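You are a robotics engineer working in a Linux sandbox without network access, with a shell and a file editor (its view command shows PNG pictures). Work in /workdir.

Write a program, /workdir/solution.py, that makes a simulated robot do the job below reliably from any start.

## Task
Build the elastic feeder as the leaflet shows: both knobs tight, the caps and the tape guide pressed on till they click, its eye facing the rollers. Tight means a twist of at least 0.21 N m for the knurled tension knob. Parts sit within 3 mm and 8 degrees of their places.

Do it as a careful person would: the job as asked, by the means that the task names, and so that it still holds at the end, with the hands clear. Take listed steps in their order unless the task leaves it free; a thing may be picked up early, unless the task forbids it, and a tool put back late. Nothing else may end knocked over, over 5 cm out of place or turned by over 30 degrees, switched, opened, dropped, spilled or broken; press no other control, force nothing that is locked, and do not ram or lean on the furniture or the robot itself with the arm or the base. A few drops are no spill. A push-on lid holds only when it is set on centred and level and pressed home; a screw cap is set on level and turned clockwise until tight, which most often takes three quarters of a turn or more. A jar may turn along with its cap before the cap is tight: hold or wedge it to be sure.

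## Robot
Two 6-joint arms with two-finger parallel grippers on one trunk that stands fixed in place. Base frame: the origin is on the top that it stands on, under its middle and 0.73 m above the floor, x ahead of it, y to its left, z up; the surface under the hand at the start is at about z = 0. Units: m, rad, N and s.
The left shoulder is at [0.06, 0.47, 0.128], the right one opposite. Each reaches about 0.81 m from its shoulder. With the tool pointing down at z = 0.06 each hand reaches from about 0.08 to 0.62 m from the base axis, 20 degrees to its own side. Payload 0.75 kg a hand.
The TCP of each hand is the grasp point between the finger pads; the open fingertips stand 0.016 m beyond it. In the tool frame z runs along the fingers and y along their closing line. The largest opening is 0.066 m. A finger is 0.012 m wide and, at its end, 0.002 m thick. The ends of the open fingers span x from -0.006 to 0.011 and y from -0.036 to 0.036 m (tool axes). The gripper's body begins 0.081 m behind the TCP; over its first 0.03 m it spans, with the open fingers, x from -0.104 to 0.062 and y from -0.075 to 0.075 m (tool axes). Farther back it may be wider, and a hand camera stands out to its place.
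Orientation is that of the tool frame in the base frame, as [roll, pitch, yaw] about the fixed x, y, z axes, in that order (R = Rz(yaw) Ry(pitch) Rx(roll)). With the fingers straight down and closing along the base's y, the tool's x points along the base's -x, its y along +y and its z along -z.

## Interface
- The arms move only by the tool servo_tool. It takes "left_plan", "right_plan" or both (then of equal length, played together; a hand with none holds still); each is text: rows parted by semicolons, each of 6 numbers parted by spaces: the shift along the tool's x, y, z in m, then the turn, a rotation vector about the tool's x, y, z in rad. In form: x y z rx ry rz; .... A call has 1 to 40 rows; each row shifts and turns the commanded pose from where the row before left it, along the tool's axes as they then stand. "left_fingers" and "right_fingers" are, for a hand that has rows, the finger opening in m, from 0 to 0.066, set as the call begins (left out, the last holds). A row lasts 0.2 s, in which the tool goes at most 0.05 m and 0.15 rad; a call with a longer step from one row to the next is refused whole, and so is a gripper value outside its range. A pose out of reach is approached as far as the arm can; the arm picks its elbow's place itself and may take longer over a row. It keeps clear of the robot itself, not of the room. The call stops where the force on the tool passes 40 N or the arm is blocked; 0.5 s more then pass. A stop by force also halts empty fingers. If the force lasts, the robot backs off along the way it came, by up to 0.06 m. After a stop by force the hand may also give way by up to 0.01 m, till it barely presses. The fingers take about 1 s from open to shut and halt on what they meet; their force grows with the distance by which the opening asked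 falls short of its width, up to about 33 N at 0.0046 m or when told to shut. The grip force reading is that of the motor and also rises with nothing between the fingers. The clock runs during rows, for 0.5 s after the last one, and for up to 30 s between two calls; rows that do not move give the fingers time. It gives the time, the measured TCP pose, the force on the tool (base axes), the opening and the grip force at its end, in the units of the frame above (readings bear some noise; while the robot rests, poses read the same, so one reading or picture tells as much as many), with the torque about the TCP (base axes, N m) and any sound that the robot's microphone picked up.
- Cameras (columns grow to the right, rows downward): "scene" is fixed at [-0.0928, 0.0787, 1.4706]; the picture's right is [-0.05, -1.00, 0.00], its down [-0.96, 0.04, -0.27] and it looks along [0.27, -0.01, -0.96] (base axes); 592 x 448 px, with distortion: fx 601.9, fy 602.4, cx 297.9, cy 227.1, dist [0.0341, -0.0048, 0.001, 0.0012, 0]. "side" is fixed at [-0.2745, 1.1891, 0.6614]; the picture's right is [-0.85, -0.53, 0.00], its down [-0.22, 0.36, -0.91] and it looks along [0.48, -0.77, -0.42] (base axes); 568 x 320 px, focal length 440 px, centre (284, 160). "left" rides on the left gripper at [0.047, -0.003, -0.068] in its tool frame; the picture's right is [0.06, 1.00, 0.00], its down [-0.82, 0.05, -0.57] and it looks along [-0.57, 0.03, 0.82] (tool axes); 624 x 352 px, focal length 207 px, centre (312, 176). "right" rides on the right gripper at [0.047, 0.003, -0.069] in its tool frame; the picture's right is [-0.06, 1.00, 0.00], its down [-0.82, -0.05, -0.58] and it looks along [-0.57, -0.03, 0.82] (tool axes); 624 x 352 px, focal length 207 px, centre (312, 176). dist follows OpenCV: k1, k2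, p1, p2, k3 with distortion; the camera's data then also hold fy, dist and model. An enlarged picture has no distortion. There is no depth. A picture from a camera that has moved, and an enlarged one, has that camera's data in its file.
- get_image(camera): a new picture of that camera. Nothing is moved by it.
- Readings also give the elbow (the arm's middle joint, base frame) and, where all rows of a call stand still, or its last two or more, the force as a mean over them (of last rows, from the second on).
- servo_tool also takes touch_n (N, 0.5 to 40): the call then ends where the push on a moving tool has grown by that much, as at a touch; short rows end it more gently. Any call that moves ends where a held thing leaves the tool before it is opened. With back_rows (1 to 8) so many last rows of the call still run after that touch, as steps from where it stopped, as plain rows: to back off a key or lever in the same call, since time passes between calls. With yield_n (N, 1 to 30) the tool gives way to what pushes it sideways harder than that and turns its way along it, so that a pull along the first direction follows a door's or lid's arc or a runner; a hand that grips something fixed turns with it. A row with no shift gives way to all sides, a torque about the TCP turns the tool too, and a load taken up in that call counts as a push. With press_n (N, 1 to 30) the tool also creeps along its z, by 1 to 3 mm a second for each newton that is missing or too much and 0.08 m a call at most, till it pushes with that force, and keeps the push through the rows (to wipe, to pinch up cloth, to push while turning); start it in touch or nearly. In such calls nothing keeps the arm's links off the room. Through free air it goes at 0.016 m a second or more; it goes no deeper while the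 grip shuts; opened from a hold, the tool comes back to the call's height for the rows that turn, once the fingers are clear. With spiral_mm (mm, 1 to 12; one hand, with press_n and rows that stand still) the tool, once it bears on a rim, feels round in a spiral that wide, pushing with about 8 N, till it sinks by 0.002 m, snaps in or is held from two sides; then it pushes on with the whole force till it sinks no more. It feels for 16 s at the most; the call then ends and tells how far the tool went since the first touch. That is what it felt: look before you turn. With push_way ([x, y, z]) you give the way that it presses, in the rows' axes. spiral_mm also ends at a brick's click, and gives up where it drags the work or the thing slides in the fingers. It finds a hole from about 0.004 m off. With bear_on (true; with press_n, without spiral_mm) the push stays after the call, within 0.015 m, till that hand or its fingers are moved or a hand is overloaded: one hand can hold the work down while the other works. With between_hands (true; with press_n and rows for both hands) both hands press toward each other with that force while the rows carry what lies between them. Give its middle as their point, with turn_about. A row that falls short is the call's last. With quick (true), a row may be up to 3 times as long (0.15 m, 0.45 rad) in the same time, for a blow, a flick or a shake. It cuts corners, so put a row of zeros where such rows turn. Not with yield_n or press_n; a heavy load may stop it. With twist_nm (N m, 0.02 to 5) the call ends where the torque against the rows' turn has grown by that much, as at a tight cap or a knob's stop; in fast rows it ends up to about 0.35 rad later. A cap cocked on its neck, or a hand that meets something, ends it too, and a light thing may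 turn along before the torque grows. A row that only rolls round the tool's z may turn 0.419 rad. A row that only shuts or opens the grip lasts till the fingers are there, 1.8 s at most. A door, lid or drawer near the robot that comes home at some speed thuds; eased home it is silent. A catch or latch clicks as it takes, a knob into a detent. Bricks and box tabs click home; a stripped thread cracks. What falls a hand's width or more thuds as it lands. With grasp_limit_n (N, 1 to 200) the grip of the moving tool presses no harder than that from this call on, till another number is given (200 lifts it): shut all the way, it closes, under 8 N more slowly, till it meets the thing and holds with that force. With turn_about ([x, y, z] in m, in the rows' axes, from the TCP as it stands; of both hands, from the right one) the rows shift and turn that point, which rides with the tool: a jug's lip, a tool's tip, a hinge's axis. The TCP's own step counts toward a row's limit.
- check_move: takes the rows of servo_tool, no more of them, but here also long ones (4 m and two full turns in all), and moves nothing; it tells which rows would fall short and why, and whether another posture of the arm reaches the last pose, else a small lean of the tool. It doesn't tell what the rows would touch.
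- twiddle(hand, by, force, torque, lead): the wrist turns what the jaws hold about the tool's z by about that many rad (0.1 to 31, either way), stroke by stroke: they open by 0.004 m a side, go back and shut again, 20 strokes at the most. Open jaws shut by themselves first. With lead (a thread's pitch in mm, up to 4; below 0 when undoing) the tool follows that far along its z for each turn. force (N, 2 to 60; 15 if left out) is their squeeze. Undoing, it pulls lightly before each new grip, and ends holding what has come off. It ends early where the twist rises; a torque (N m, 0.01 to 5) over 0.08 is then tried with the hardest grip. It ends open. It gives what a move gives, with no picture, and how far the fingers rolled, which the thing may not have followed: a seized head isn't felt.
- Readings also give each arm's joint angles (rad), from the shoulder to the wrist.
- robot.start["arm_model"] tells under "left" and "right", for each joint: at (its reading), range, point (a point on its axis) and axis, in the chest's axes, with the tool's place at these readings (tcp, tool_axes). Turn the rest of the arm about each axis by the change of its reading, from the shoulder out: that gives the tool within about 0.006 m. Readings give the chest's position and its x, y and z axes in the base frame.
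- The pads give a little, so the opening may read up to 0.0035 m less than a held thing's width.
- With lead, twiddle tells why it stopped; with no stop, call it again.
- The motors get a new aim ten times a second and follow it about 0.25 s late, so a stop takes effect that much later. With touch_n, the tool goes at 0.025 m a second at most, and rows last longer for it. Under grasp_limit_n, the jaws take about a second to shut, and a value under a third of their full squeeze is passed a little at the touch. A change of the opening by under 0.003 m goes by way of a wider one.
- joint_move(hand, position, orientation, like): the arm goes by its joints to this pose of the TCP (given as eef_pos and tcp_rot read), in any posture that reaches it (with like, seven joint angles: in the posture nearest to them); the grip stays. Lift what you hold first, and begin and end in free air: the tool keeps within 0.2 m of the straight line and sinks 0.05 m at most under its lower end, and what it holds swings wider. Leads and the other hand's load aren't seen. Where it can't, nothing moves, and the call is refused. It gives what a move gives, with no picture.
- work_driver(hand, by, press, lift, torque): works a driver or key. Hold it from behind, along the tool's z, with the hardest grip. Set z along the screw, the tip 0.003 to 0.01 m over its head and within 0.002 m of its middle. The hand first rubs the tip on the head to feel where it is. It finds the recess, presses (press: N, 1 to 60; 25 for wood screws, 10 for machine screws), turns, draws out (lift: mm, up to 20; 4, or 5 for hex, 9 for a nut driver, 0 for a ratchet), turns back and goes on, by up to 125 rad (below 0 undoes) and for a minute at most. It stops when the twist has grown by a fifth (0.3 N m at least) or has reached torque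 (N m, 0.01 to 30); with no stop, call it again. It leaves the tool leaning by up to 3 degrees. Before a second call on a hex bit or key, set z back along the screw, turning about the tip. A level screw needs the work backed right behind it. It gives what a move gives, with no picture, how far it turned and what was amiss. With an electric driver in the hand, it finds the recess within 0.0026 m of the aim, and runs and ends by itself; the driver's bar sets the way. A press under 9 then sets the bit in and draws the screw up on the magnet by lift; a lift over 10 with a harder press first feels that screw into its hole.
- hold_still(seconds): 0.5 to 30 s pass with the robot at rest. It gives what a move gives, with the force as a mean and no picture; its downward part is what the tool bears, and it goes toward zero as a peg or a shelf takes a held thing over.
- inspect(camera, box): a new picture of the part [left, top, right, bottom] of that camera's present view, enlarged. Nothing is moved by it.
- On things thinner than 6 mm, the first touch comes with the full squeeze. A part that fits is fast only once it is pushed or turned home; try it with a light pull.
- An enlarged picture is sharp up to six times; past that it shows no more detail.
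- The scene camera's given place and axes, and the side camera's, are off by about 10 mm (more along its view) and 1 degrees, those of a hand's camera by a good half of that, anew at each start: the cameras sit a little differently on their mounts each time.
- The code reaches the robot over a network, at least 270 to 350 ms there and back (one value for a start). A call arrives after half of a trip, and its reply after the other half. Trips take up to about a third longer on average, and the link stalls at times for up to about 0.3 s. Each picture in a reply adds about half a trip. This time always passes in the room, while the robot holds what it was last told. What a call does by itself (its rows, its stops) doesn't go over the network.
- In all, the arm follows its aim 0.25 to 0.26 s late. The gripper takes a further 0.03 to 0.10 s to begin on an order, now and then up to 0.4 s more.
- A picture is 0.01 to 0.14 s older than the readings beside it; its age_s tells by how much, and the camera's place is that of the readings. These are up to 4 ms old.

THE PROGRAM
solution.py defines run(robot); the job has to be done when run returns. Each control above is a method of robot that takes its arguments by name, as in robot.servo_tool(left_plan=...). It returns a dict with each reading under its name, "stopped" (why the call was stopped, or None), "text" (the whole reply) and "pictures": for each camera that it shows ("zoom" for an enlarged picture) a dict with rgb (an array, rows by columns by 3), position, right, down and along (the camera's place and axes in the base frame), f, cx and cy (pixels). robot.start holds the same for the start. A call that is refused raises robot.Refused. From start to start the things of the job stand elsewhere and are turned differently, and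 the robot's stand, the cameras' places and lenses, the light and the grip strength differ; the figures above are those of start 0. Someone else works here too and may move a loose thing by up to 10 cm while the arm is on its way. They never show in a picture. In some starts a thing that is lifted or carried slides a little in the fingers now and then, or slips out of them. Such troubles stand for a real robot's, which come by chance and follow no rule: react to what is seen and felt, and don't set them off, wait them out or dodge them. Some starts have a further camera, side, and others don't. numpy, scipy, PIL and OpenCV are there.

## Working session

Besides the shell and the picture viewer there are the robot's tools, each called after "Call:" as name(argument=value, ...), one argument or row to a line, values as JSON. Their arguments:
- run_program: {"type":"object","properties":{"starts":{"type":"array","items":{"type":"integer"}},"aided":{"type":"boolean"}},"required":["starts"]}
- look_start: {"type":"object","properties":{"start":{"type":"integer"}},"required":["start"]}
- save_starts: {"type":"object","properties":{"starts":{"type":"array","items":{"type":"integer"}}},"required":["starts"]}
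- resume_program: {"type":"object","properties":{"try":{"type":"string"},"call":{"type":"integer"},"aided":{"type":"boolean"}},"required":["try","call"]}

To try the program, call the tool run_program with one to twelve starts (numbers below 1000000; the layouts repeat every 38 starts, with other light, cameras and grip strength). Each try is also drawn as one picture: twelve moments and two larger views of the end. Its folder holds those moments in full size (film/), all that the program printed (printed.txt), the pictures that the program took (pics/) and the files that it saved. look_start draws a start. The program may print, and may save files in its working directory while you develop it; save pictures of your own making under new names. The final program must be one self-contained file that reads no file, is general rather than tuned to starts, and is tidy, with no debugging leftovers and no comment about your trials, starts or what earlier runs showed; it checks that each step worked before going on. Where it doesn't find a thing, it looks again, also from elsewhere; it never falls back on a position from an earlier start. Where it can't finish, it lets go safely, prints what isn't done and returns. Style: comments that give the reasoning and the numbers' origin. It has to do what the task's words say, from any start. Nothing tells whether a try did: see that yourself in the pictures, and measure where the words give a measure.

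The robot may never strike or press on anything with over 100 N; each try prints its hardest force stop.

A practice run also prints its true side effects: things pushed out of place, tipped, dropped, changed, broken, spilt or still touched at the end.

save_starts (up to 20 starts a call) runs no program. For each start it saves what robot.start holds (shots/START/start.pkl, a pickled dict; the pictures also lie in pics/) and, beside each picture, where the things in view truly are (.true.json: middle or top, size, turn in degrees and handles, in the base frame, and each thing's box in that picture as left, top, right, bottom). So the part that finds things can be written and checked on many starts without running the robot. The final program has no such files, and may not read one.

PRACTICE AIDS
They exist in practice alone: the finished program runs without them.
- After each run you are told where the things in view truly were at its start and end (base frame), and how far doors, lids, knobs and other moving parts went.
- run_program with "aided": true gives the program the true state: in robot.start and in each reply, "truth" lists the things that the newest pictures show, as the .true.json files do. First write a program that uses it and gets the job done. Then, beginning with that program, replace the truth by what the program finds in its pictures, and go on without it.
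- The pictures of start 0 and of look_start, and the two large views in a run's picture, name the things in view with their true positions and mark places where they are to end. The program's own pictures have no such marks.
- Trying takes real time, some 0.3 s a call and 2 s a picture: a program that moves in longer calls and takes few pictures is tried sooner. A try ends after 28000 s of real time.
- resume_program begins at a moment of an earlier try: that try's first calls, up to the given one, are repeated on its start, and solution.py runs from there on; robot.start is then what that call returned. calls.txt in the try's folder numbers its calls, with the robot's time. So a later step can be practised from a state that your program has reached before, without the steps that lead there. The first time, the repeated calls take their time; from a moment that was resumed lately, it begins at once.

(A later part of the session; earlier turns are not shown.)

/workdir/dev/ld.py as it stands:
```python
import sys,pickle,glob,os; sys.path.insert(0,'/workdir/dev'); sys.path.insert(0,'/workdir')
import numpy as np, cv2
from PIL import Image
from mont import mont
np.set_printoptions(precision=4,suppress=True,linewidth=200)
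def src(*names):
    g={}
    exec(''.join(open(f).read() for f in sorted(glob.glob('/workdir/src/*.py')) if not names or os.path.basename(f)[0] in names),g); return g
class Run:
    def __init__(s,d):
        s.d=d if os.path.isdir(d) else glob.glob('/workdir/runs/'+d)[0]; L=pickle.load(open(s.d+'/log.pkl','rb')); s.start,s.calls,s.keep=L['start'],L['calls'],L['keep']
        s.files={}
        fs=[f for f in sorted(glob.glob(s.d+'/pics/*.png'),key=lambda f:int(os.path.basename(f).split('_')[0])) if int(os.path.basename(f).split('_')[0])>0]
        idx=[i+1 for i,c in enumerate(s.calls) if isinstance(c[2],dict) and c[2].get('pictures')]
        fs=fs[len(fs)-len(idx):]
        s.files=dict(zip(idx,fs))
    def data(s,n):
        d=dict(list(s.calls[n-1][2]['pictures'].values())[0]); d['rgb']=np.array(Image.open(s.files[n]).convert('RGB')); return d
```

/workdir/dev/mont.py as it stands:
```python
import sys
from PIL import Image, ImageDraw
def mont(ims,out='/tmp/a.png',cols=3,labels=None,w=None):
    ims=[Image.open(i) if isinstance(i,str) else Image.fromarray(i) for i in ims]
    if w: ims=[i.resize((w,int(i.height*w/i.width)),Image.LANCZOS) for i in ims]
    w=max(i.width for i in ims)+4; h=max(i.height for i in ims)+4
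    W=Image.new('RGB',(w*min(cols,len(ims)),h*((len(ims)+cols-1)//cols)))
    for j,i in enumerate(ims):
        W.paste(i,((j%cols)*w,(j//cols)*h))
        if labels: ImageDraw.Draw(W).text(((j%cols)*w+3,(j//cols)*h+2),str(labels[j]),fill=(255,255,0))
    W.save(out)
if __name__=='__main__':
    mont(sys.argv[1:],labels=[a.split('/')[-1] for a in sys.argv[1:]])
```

```bash
cd /workdir/dev && cat > b9.py <<'E'
from ld import *
G=src('a','b','c'); X=[]
for d in sorted(glob.glob('/workdir/runs/013_*')):
    r=Run(d)
    for n,s,aim,q,trim,dr in r.keep['moves']:
        if r.calls[n-1][2]['stopped']: continue
        cmd=aim-G['friction_lag'](aim,dr)+trim; T,C=G['forward'](s,q),G['forward'](s,cmd)
        X.append(np.r_[(q-cmd)*1e3,dr,np.linalg.norm((T-C)[:3,3])*1e3,q[2],np.linalg.norm(T[:2,3]-G['SHOULDER'][s][:2])])
X=np.array(X); np.set_printoptions(precision=1,suppress=True,formatter={'float':lambda v:'%5.1f'%v})
for lo,hi in((-30,0),(0,10),(10,25),(25,35),(35,42),(42,48),(48,54),(54,70)):
    m=(X[:,1]>=lo)&(X[:,1]<hi); o='sh lag %d..%d n=%d lead %.0f r %.2f'%(lo,hi,m.sum(),X[m,12].mean(),X[m,14].mean())
    for j in(2,4):
        for sg in(1,-1):
            k=m&(X[:,6+j]==sg)
            o+=' | j%d%+d %5.1f~%3.1f'%(j,sg,np.median(X[k,j]),X[k,j].std()) if k.sum()>1 else ' |'+' '*15
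    print(o)
for j in(0,3,5): print(j,[(sg,np.percentile(X[X[:,6+j]==sg,j],[10,50,90])) for sg in(1,-1)])
E
python b9.py
```

```text
sh lag -30..0 n=67 lead 6 r 0.39 | j2+1   6.5~8.4 | j2-1  21.9~5.9 | j4+1  -8.8~6.3 | j4-1   2.5~6.5
sh lag 0..10 n=129 lead 5 r 0.43 | j2+1  -0.2~6.4 | j2-1  12.3~6.7 | j4+1  -0.7~6.3 | j4-1   2.8~5.9
sh lag 10..25 n=61 lead 8 r 0.33 | j2+1  -1.7~7.5 | j2-1   9.3~11.8 | j4+1  -3.8~8.4 | j4-1   5.5~9.0
sh lag 25..35 n=59 lead 11 r 0.28 | j2+1  -3.9~7.5 | j2-1  10.9~5.5 | j4+1  -2.0~9.2 | j4-1   3.4~12.1
sh lag 35..42 n=20 lead 16 r 0.36 | j2+1  -5.3~6.1 | j2-1   6.7~12.2 | j4+1   3.0~8.7 | j4-1   2.0~9.5
sh lag 42..48 n=9 lead 24 r 0.46 | j2+1   3.9~7.5 | j2-1  11.3~5.7 | j4+1 -10.5~6.7 | j4-1   1.2~4.9
sh lag 48..54 n=9 lead 28 r 0.53 | j2+1   0.6~4.1 | j2-1   9.9~0.6 | j4+1  -1.0~1.1 | j4-1   5.6~2.0
sh lag 54..70 n=9 lead 31 r 0.57 | j2+1  -9.5~10.1 |                |                | j4-1  14.3~7.5
0 [(1, array([ -9.7,  -1.2,  19.1])), (-1, array([  0.2,   4.9, 178.8]))]
3 [(1, array([-10.2,  -2.4,   1.3])), (-1, array([ -3.1,   0.5,   6.4]))]
5 [(1, array([ -6.3,  -0.8,  13.8])), (-1, array([ -0.4,   5.2, 751.4]))]
```

```bash
cd /workdir && ls && wc -l src/*.py dev/*.py && cat src/a_geom.py src/b_base.py
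```

```text
dbg.txt
dev
pics
runs
shots
solution.py
src
start0
t_lay.py
t_lay2.py
   223 src/a_geom.py
    64 src/b_base.py
   279 src/c_arm.py
   186 src/d_shapes.py
   100 src/e_find.py
   204 src/f_table.py
   183 src/g_plan.py
   492 src/h_work.py
    63 dev/a1.py
    23 dev/a10.py
    26 dev/a11.py
    37 dev/a2.py
    31 dev/a3.py
    14 dev/a4.py
    25 dev/a5.py
    19 dev/a6.py
    26 dev/a7.py
    14 dev/a8.py
    39 dev/a9.py
     9 dev/b1.py
    13 dev/b2.py
    15 dev/b3.py
    18 dev/b4.py
    18 dev/b5.py
     9 dev/b6.py
    10 dev/b7.py
     9 dev/b8.py
    17 dev/b9.py
     5 dev/build.py
    23 dev/e1.py
    44 dev/e2.py
    37 dev/e3.py
   100 dev/e4.py
   138 dev/e5.py
   131 dev/e6.py
   152 dev/e7.py
    26 dev/e8.py
    23 dev/fv.py
    18 dev/ld.py
    49 dev/lib0.py
    13 dev/mont.py
    36 dev/rec.py
    16 dev/sv.py
  2977 total
from itertools import chain

import cv2
import numpy as np
from scipy.spatial.transform import Rotation

MM = 0.001
DEG = np.pi / 180
UP = np.array([0.0, 0.0, 1.0])


# ---------------------------------------------------------------- frames (4 x 4 matrices)

def frame(position=(0, 0, 0), turn=None):
    T = np.eye(4)
    T[:3, 3] = position
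    if turn is not None:
        T[:3, :3] = turn
    return T


def turn_by(vector):
    return cv2.Rodrigues(np.asarray(vector, float))[0]


def turn_of(R):
    return Rotation.from_matrix(R[:3, :3]).as_rotvec()


def about_y(angle):
    c, s = np.cos(angle), np.sin(angle)
    return np.array([[c, 0, s], [0, 1, 0], [-s, 0, c]])


def about_z(angle):
    c, s = np.cos(angle), np.sin(angle)
    return np.array([[c, -s, 0], [s, c, 0], [0, 0, 1]])


def small(six):
    """The frame that is shifted by six[:3] and turned by the vector six[3:]."""
    return frame(six[:3], turn_by(six[3:]))


def six_of(T):
    return np.r_[T[:3, 3], turn_of(T)]


def inverse(T):
    return frame(-T[:3, :3].T @ T[:3, 3], T[:3, :3].T)


def apply(T, points):
    return np.asarray(points) @ T[:3, :3].T + T[:3, 3]


def shifted(T, by):
    return frame(T[:3, 3] + by, T[:3, :3])


def on_table(x, y, yaw):
    return frame((x, y, 0), about_z(yaw))


def unit(v):
    return v / (np.linalg.norm(v, axis=-1, keepdims=True) + 1e-12)


def wrap(angle):
    return (angle + np.pi) % (2 * np.pi) - np.pi


def heading(v):
    return np.arctan2(v[1], v[0])


def slope(function, x, step=1e-5):
    """Jacobian by differences."""
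    y = function(x)
    return np.array([(function(x + d) - y) / step for d in np.eye(len(x)) * step]).T


# ---------------------------------------------------------------- the arms' geometry

# Link sizes as robot.start["arm_model"] gives them. The joints, in order: waist, shoulder, elbow,
# forearm roll, wrist bend, wrist roll.
SHOULDER = {"left": np.array([0.06, 0.47, 0.128]), "right": np.array([0.06, -0.47, 0.128])}
UPPER_ARM = np.array([0.06, 0.0, 0.3])
FOREARM, HAND = 0.3, 0.1997
# The joints' ranges less a margin for the readings' offsets; the elbow stays 0.2 rad short of straight.
JOINT_LOW = np.array([-2.9, -1.6, 0.40, -1.2, 0.35, -2.85])
JOINT_HIGH = np.array([2.9, 1.14, 2.95, 1.2, 2.10, 2.85])


def forward(side, q):
    R = about_z(q[0]) @ about_y(q[1])
    elbow = SHOULDER[side] + R @ UPPER_ARM
    R = R @ about_y(q[2])
    wrist = elbow + R[:, 2] * FOREARM
    R = R @ about_z(q[3]) @ about_y(q[4]) @ about_z(q[5])
    return frame(wrist + R[:, 2] * HAND, R)


def joints_for(side, T):
    """Elbow-up joint angles; for a pose out of reach, those of the stretched arm."""
    wrist = T[:3, 3] - T[:3, 2] * HAND - SHOULDER[side]
    upper, lean = np.linalg.norm(UPPER_ARM), np.arctan2(UPPER_ARM[0], UPPER_ARM[2])
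    bend = np.arccos(np.clip((wrist @ wrist - upper ** 2 - FOREARM ** 2) / (2 * upper * FOREARM), -1, 1))
    rise = np.arctan2(np.hypot(*wrist[:2]), wrist[2]) - np.arctan2(FOREARM * np.sin(bend), upper + FOREARM * np.cos(bend))
    M = (about_z(heading(wrist)) @ about_y(rise + bend)).T @ T[:3, :3]
    return np.array([heading(wrist), rise - lean, bend + lean, np.arctan2(M[1, 2], M[0, 2]),
                     np.arccos(np.clip(M[2, 2], -1, 1)), np.arctan2(M[2, 1], -M[2, 0])])


def pointing_down(position, yaw, tilt=0.0):
    """A tool pose: the hand camera looks toward yaw, and the fingers lean that way by tilt."""
    return frame(position, about_z(yaw) @ about_y(np.pi - tilt))


# ---------------------------------------------------------------- pictures

# Colours as ranges of log(red / green), log(blue / green) and log(green), each less that of the wood in
# the same camera: that takes the light and the camera's colour cast out.
ANY = (-9, 9)
COLOURS = {"red": ((0.3, 9), (0.0, 9), ANY), "orange": ((0.17, 9), (-9, -0.1), ANY), "blue": ((-9, -0.3), (0.58, 9), ANY),
           "yellow": ((-9, 0.1), (-9, -0.35), ANY), "green": ((-9, -0.27), (0.05, 0.32), (-0.9, 9)),
           "card": ((-0.15, -0.04), (0.02, 0.18), (-0.45, 0.45)), "black": ((-0.34, -0.1), (0.2, 0.55), (-9, -0.35)),
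           "metal": ((-0.34, -0.13), (0.22, 0.52), (-0.5, 9)), "white": ((-0.34, -0.13), (0.2, 0.52), (-0.4, 9)),
           "wood": ((-0.09, 0.15), (-0.3, 0.13), (-1.0, 0.5)), "not wood": (ANY, (0.13, 9), (-0.9, 9))}


class Picture:
    """A picture with its lens and the pose that its camera is believed to have."""

    def __init__(self, data):
        self.rgb = data["rgb"].astype(np.float32)
        self.focal = np.array([data["f"], data.get("fy", data["f"])])
        # The lens data count from the picture's corner, arrays from the first pixel's middle.
        self.centre = np.array([data["cx"], data["cy"]]) - 0.5
        self.distortion = data.get("dist")
        u, _, v = np.linalg.svd(np.array([data["right"], data["down"], data["along"]]).T)
        self.pose = frame(data["position"], u @ v)
        self.size = np.array(self.rgb.shape[1::-1])
        self.layers = {}

    def wood_colour(self):
        """The log colour of the table top, or None if little of it is in view."""
        local = apply(inverse(self.pose), np.mgrid[0.06:0.6:0.008, -0.6:0.6:0.008, 0:1].reshape(3, -1).T)
        at = self.pixels(local)
        colour = np.log(self.sample(at[None])[0] + 5)[self.shows(at) & (local[:, 2] > 0.02)]
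        wood = colour[(colour[:, 0] - colour[:, 2] > 0.35) & (colour[:, 0] > colour[:, 1]) & (colour[:, 1] > 3.9)]
        return np.median(wood, 0) if len(wood) > 300 else None

    def balance(self, wood):
        red, green, blue = np.moveaxis(np.log(cv2.GaussianBlur(self.rgb, (0, 0), 0.7) + 5) - wood, -1, 0)
        self.tint = np.dstack([red - green, blue - green, green]).astype(np.float32)

    def likeness(self, colour):
        """For each pixel, 0 to 1: how well it falls in the colour's ranges."""
        if colour not in self.layers:
            low, high = np.array(COLOURS[colour], np.float32).T
            inside = np.minimum(self.tint - low, high - self.tint) / np.float32([0.04, 0.05, 0.15])
            self.layers[colour] = np.clip(inside.min(-1) + 0.5, 0, 1)
        return self.layers[colour]

    def smoothed(self, blur):
        blur = round(blur * 4) / 4
        if blur not in self.layers:
            # The root evens out the contrast between bright and shaded places.
            self.layers[blur] = cv2.GaussianBlur(np.sqrt(self.rgb), (0, 0), blur)
        return self.layers[blur]

    def pixels(self, local):
        """Where points given in the camera's own frame appear."""
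        xy = local[..., :2] / np.maximum(local[..., 2:], 1e-3)
        if self.distortion is not None:
            k1, k2, p1, p2 = self.distortion[:4]
            x, y = xy[..., 0], xy[..., 1]
            r2 = np.minimum(x * x + y * y, 2.0)
            radial = 1 + k1 * r2 + k2 * r2 * r2
            xy = np.stack([x * radial + 2 * p1 * x * y + p2 * (r2 + 2 * x * x),
                           y * radial + 2 * p2 * x * y + p1 * (r2 + 2 * y * y)], -1)
        return xy * self.focal + self.centre

    def project(self, points):
        return self.pixels(apply(inverse(self.pose), points))

    def shows(self, pixels, margin=0):
        return ((pixels >= margin) & (pixels <= self.size - 1 - margin)).all(-1)

    def sample(self, pixels, image=None):
        image = self.rgb if image is None else image
        where = np.clip(pixels, -9, 9999).astype(np.float32)
        return cv2.remap(image, where[..., 0], where[..., 1], cv2.INTER_LINEAR, borderMode=cv2.BORDER_CONSTANT)


def edge_normals(picture, pose, points, along, outward):
    """Pixels of an outline's points, and the outline's outward normals in the picture."""
    at = picture.pixels(apply(pose, points))
    tangent = unit(picture.pixels(apply(pose, points + along * 1e-4)) - at)
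    normal = tangent[:, ::-1] * [1, -1]
    side = ((picture.pixels(apply(pose, points + outward * 1e-4)) - at) * normal).sum(1)
    return at, normal * np.where(side < 0, -1, 1)[:, None]


def fit_outline(picture, pose, points, found, normal, spread, prior_pose, prior_weight):
    """Moves pose (thing in camera) so that points lie on the edges found; stray edges count little.

    prior_weight is the inverse covariance of a step small(six) from prior_pose, in the thing's frame.
    Returns the pose, the edges' own information matrix and what is left of each edge's miss in pixels.
    """
    def miss(six):
        return ((picture.pixels(apply(pose @ small(six), points)) - found) * normal).sum(1)

    for round_ in range(5):
        J, left = slope(miss, np.zeros(6)), miss(np.zeros(6))
        scale = max(spread, np.median(abs(left)) * 2) if round_ < 3 else spread
        weight = 1 / (1 + (left / scale) ** 2) ** 2 / spread ** 2
        # Neighbouring edge points err alike, so several of them count as one.
        information = J.T @ (J * weight[:, None]) / 2
        pull = J.T @ (left * weight) / 2 + prior_weight @ six_of(inverse(prior_pose) @ pose)
        pose = pose @ small(-np.linalg.solve(information + prior_weight, pull))
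    return pose, information, miss(np.zeros(6))


# ---------------------------------------------------------------- the feeder base in a hand's picture

BASE_HALF = np.array([0.14, 0.065])
BASE_FOOT, BASE_TOP, BASE_BEVEL = 5 * MM, 13 * MM, 1.5 * MM  # the plate stands on feet


def limb(profile, eye_out, eye_up):
    """Which corner (out, up) of a cross-section is outermost for an eye above it: that one is its outline."""
    out, up = np.array(profile).T
    widest = np.argmax((out - np.atleast_1d(eye_out)[:, None]) / np.maximum(eye_up - up, 1e-3), 1)
    return out[widest], up[widest]


def box_outline(half, foot, top, bevel, eye):
    """Points round a bevelled box's silhouette, with the edges' directions and their outward sides."""
    parts = []
    for axis in (0, 1):
        run = np.arange(2 * MM - half[1 - axis], half[1 - axis] - 1.5 * MM, 2 * MM)
        wide = half[axis]
        section = [(wide - bevel, foot), (wide, foot + bevel), (wide, top - bevel), (wide - bevel, top)]
        for sign in (-1, 1):
            out, up = limb(section, sign * eye[axis], eye[2])
            points, along, outward = np.zeros((3, len(run), 3))
            points[:, axis], points[:, 1 - axis], points[:, 2] = sign * out, run, up
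            along[:, 1 - axis], outward[:, axis] = 1, sign
            parts.append((points, along, outward))
    return [np.vstack(column) for column in zip(*parts)]


def greenness(rgb):
    return (rgb[..., 1] - rgb[..., 0]) / (rgb.sum(-1) + 30)


def fit_base(picture, guess, covariance, reach):
    """The base's pose in the camera from the edges where green meets wood, sought within reach pixels.

    Returns the pose, the edges' information matrix and that of the guess, or None.
    """
    tint, light = greenness(picture.rgb), picture.rgb.sum(-1)
    layers = np.dstack([(tint > 0.02) & (light > 70), (tint < -0.03) & (light > 130),
                        picture.rgb[..., 1] - picture.rgb[..., 0]]).astype(np.float32)
    pose, prior = guess, np.linalg.inv(covariance)
    for width in [w for w in (60, 30, 14) if w <= reach] + [6, 3, 3]:
        points, along, outward = box_outline(BASE_HALF, BASE_FOOT, BASE_TOP, BASE_BEVEL, inverse(pose)[:3, 3])
        at, normal = edge_normals(picture, pose, points, along, outward)
        steps = np.arange(-width - 4, width + 4.1, 0.5)
        green, wood, level = np.moveaxis(picture.sample(at[:, None] + normal[:, None] * steps[:, None], layers), -1, 0)
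        k = np.arange(8, len(steps) - 8)
        clean = np.minimum.reduce([green[:, k - 4], green[:, k - 7], wood[:, k + 4], wood[:, k + 7]]) > 0.9
        best = k[np.argmax(np.where(clean, level[:, k - 1] - level[:, k + 1] - 0.05 * abs(steps[k]), -1e9), 1)]
        seen = clean.any(1) & (apply(pose, points)[:, 2] > 0.02)
        if seen.sum() < 30:
            return None
        # The share of green in the pixels across the edge places it to a fraction of a pixel.
        across = np.take_along_axis(level, best[:, None] + np.arange(-5, 6), 1)[seen]
        share = (across - across[:, -1:]) / (across[:, :1] - across[:, -1:])
        offset = steps[best[seen] - 5] + (share.sum(1) - 0.5) * 0.5
        pose, information, miss = fit_outline(picture, pose, points[seen], at[seen] + normal[seen] * offset[:, None],
                                              normal[seen], max(0.25, width / 10), guess, prior)
    if (abs(miss) < 0.5).sum() < max(30, 0.6 * len(miss)):
        return None
    return pose, information, prior
```

```bash
cd /workdir && cat src/c_arm.py
```

```text
# ---------------------------------------------------------------- self-calibration

# Each joint's gear has about this much play, which no calibration removes.
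PLAY = np.array([0.12, 0.06, 0.06, 0.12, 0.12, 0.13]) * DEG


class Calibration:
    """A Kalman filter over both arms' joint offsets, both hand cameras' mounts and the base's place.

    The readings are off by degrees, but by a steady angle in each joint, and every look at the base
    tells where the camera truly is.
    """
    START = {"left": 0, "right": 12}

    def __init__(self):
        arm = np.r_[np.array([1.5, 1.2, 1.2, 4, 2.5, 3]) * DEG, [7 * MM] * 3, [0.6 * DEG] * 3]
        self.x = np.zeros(27)
        self.covariance = np.diag(np.r_[arm, arm, 1, 1, 1] ** 2)
        self.given_mount = {}

    def offsets(self, side, x=None):
        return (self.x if x is None else x)[self.START[side]:][:6]

    def mount(self, side, x=None):
        return self.given_mount[side] @ small((self.x if x is None else x)[self.START[side] + 6:][:6])

    def camera(self, side, q, x=None):
        return forward(side, q + self.offsets(side, x)) @ self.mount(side, x)

    @property
    def base(self):
        return on_table(*self.x[24:])

    def place_base(self, place, spread):
        """Forgets where the base was and takes it to be at place (x, y, yaw), give or take spread."""
        self.x[24:] = place
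        self.covariance[24:], self.covariance[:, 24:] = 0, 0
        self.loosen_base(spread)

    def loosen_base(self, spread):
        self.covariance[24:, 24:] += np.diag(np.array([spread, spread, spread / BASE_HALF[0]]) ** 2)

    def expect_base(self, side, q):
        """The base's pose in this camera, its slope against the state, and the covariance from play."""
        def pose(x, play=0):
            return inverse(self.camera(side, q + play, x)) @ on_table(*x[24:])

        guess = pose(self.x)
        H = slope(lambda x: six_of(inverse(guess) @ pose(x)), self.x)
        G = H[:, self.START[side]:][:, :6] * PLAY
        return guess, H, G @ G.T + np.diag([0.1 * MM] * 3 + [0.02 * DEG] * 3) ** 2

    def update(self, miss, H, noise):
        gain = self.covariance @ H.T @ np.linalg.inv(H @ self.covariance @ H.T + noise)
        self.x = self.x + gain @ miss
        self.covariance = self.covariance - gain @ H @ self.covariance
        self.covariance = (self.covariance + self.covariance.T) / 2

    def see_base(self, side, q, picture, reach):
        """Learns from a picture of the base; returns where this camera sees it, or None."""
        guess, H, play = self.expect_base(side, q)
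        expected = H @ self.covariance @ H.T + play
        fit = fit_base(picture, guess, expected + np.diag([2 * MM, 2 * MM, 0, 0, 0, 0.5 * DEG]) ** 2, reach)
        if fit is None:
            return None
        pose, information, prior = fit
        # The fit leans on the guess; taking that pull out again leaves what the picture alone says.
        alone = np.linalg.inv(information + prior * 1e-3)
        step = six_of(inverse(guess) @ pose)
        miss = step + alone @ prior @ step
        surprise = miss @ np.linalg.solve(expected + alone, miss)
        if surprise > 25:
            # Far more than chance gives for six numbers: the base, which is loose, has moved.
            self.loosen_base(5 * MM)
        self.update(miss, H, alone + play)
        #D dbg('base', side, 'surprise %.1f' % surprise, (self.x[24:] * [1e3, 1e3, 1 / DEG]).round(1), (six_of(inverse(self.base) @ picture.pose @ pose) / np.repeat([MM, DEG], 3)).round(1))
        return pose


# ---------------------------------------------------------------- moving an arm

def friction_lag(q, direction):
    """How far each joint's reading stays from its command after a move in the given directions (+1, -1).

    The shoulder's and elbow's friction grows with the weight that they hold up, and they sag.
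    """
    elbow_arm = FOREARM * np.sin(q[1] + q[2])
    shoulder_arm = 0.306 * np.sin(q[1] + 0.2) + elbow_arm
    rising = np.array([-0.0024, 0.005, 0.0, -0.002, -0.002, -0.0037])
    falling = np.array([0.0024, 0.008 + 0.078 * shoulder_arm, 0.042 * elbow_arm, 0.002, 0.002, 0.0037])
    return np.where(direction > 0, rising, falling)


class Arm:
    """Moves one arm in true poses: it allows for the readings' offsets and for the joints' friction."""

    def __init__(self, robot, side, calibration):
        self.robot, self.side, self.calibration = robot, side, calibration
        self.heard = ""
        self.take(robot.start)
        self.command = self.read_pose
        self.aim = self.q.copy()
        self.direction = np.ones(6)
        self.trim = np.zeros(6)
        self.lens = Picture(robot.start["pictures"][side])
        calibration.given_mount[side] = inverse(self.read_pose) @ self.lens.pose
        self.woods = []
        # What the hand holds, and the tool's pose in that part's frame.
        self.load, self.grip = None, None

    def take(self, reply):
        self.reply = reply
        turn = Rotation.from_euler("xyz", reply[self.side + "_tcp_rot"]).as_matrix()
        self.read_pose = frame(reply[self.side + "_eef_pos"], turn)
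        self.q = joints_for(self.side, self.read_pose)
        self.width = reply[self.side + "_grip_width"]
        self.heard += str(reply.get("heard") or "")
        return reply

    @property
    def pose(self):
        return forward(self.side, self.q + self.calibration.offsets(self.side))

    @property
    def aimed_pose(self):
        return forward(self.side, self.aim + self.calibration.offsets(self.side))

    @property
    def twist(self):
        """The torque about the tool's z, which is the wrist motor's own and has little friction in it."""
        return abs(self.read_pose[:3, 2] @ self.reply[self.side + "_torque"])

    def readings_at(self, pose):
        return joints_for(self.side, pose) - self.calibration.offsets(self.side)

    def reaches(self, pose):
        q = self.readings_at(pose)
        return bool((q > JOINT_LOW).all() and (q < JOINT_HIGH).all())

    def path_to(self, pose, start=None, step=0.03):
        """Joint readings along the straight line to pose; the wrist rolls the way that its range allows."""
        start = self.aim if start is None else start
        first = forward(self.side, start + self.calibration.offsets(self.side))
        last = self.readings_at(pose)
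        count = int(max(np.linalg.norm(pose[:3, 3] - first[:3, 3]) / step, abs(last - start).max() / 0.11)) + 1
        path = []
        for share in np.arange(1, count + 1) / count:
            between = forward(self.side, start + (last - start) * share + self.calibration.offsets(self.side))
            between[:3, 3] = first[:3, 3] + (pose[:3, 3] - first[:3, 3]) * share
            path.append(self.readings_at(between))
        return path

    def follow(self, path, fingers=None, rest=0, **options):
        """Plays a path of joint readings, each commanded ahead by its friction."""
        rows = []
        for q in path:
            moved = abs(q - self.aim) > 1e-4
            self.direction = np.where(moved, np.sign(q - self.aim), self.direction)
            self.aim = q
            rows += self.rows_to(forward(self.side, q - friction_lag(q, self.direction) + self.trim))
        return self.play(rows + [np.zeros(6)] * rest, fingers, **options)

    def rows_to(self, command):
        step = six_of(inverse(self.command) @ command)
        count = int(max(np.linalg.norm(step[:3]) / 0.049, np.linalg.norm(step[3:]) / 0.149)) + 1
        if abs(step[:5]).max() < 2e-5:
            # A row that only rolls may be longer.
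            step[:5], count = 0, int(abs(step[5]) / 0.41) + 1
        self.command = command
        return [np.r_[turn_by(step[3:] * k / count).T @ step[:3], step[3:]] / count for k in range(count)]

    def play(self, rows, fingers=None, **options):
        if fingers is not None:
            options[self.side + "_fingers"] = float(np.clip(fingers, 0, 0.066))
        for first in range(0, len(rows), 40):
            plan = "; ".join(" ".join("%.6f" % v for v in row) for row in rows[first:first + 40])
            reply = self.take(self.robot.servo_tool(**{self.side + "_plan": plan}, **options))
            #D note_move(self, reply, rows, options)
            if reply["stopped"]:
                # A stop resets the commanded pose to the measured one.
                self.command, self.aim, self.trim = self.read_pose, self.q.copy(), np.zeros(6)
                break
        return reply

    def go(self, *poses, step=0.03, **options):
        path = []
        for pose in poses:
            path += self.path_to(pose, path[-1] if path else None, step)
        return self.follow(path, **options)

    def set_fingers(self, opening):
        """Opens or shuts on the spot; five still rows give the fingers their second."""
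        return self.play([np.zeros(6)] * 5, opening)

    def settle(self, pose, within=0.6 * MM, tries=3):
        """Goes to pose through free air and corrects until the readings agree."""
        self.go(pose, step=0.01, rest=1)
        for _ in range(tries):
            if np.linalg.norm(self.pose[:3, 3] - pose[:3, 3]) < within:
                break
            # A joint that has overshot must turn back, which friction_lag allows for.
            short = self.aim - self.q
            back = (short * self.direction < 0) & (abs(short) > 0.0006)
            self.trim += np.where(short * self.direction > 0, short, 0)
            self.direction = np.where(back, -self.direction, self.direction)
            self.follow([self.aim], rest=1)

    def jump(self, pose):
        """Goes by the joints to pose. This also makes the robot's commanded pose known again."""
        self.aim = self.readings_at(pose)
        self.direction = np.where(self.aim > self.q, 1, -1)
        self.trim = np.zeros(6)
        self.command = forward(self.side, self.aim - friction_lag(self.aim, self.direction))
        angles = Rotation.from_matrix(self.command[:3, :3]).as_euler("xyz")
        return self.take(self.robot.joint_move(hand=self.side, position=self.command[:3, 3].tolist(),
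                                               orientation=angles.tolist()))

    def look(self, box=None):
        """A picture from this hand (box: a part of it, enlarged) with the camera's calibrated pose."""
        if box is None:
            reply = self.robot.get_image(camera=self.side)
        else:
            reply = self.robot.inspect(camera=self.side, box=[int(v) for v in box])
        picture = Picture(reply["pictures"][self.side if box is None else "zoom"])
        self.heard += str(reply.get("heard") or "")
        # The arm creeps on after a move, so the joints are taken from the picture's own pose.
        self.q = joints_for(self.side, picture.pose @ inverse(self.calibration.given_mount[self.side]))
        picture.pose = self.calibration.camera(self.side, self.q)
        wood = picture.wood_colour() if box is None else None
        if wood is not None:
            self.woods.append(wood)
        picture.balance(np.median(self.woods, 0) if self.woods else np.log(picture.rgb.mean((0, 1)) + 5))
        #D note_picture(picture, self)
        return picture

    def zoom_on(self, shape, pose, slack):
        """An enlarged picture of a shape at this pose, with slack round it."""
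        camera = self.calibration.camera(self.side, self.q)
        local = apply(inverse(camera) @ pose, np.vstack([shape.foot, shape.foot + UP * shape.top]))
        at, size = self.lens.pixels(local), self.lens.size
        low, high = at.min(0), at.max(0)
        # Pictures stay sharp up to six times.
        half = np.clip((((high - low) / 2 + slack * self.lens.focal / local[:, 2].mean()) / size).max(), 1 / 12, 1 / 2) * size
        middle = np.clip((low + high) / 2, half, size - half)
        return self.look(np.r_[middle - half, middle + half].round())


class Overview:
    """The fixed camera over the table; its given pose is corrected once the hands know where the base is."""

    def __init__(self, robot):
        self.robot, self.correction, self.wood = robot, np.eye(4), None

    def look(self, box=None):
        if box is None:
            picture = Picture(self.robot.get_image(camera="scene")["pictures"]["scene"])
            wood = picture.wood_colour()
            self.wood = np.log(picture.rgb.mean((0, 1)) + 5) if wood is None else wood
        else:
            picture = Picture(self.robot.inspect(camera="scene", box=[int(v) for v in box])["pictures"]["zoom"])
        picture.pose = self.correction @ picture.pose
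        picture.balance(self.wood)
        #D note_picture(picture, None)
        return picture

    def tiles(self, whole, places):
        """Enlarged pictures that cover these places; they overlap by more than a part's size."""
        at, size, overlap = whole.project(places), whole.size / 2.6, 30
        at = at[whole.shows(at)]
        if len(at):
            low, high = at.min(0), np.maximum(at.max(0), at.min(0) + size)
            counts = np.ceil((high - low - overlap) / (size - overlap) - 1e-6).astype(int)
            for x in np.linspace(low[0], high[0] - size[0], counts[0]):
                for y in np.linspace(low[1], high[1] - size[1], counts[1]):
                    corner = np.minimum([x, y], whole.size - size)
                    if ((at > corner + overlap / 2) & (at < corner + size - overlap / 2)).all(1).any():
                        yield self.look(np.r_[corner, corner + size])
```

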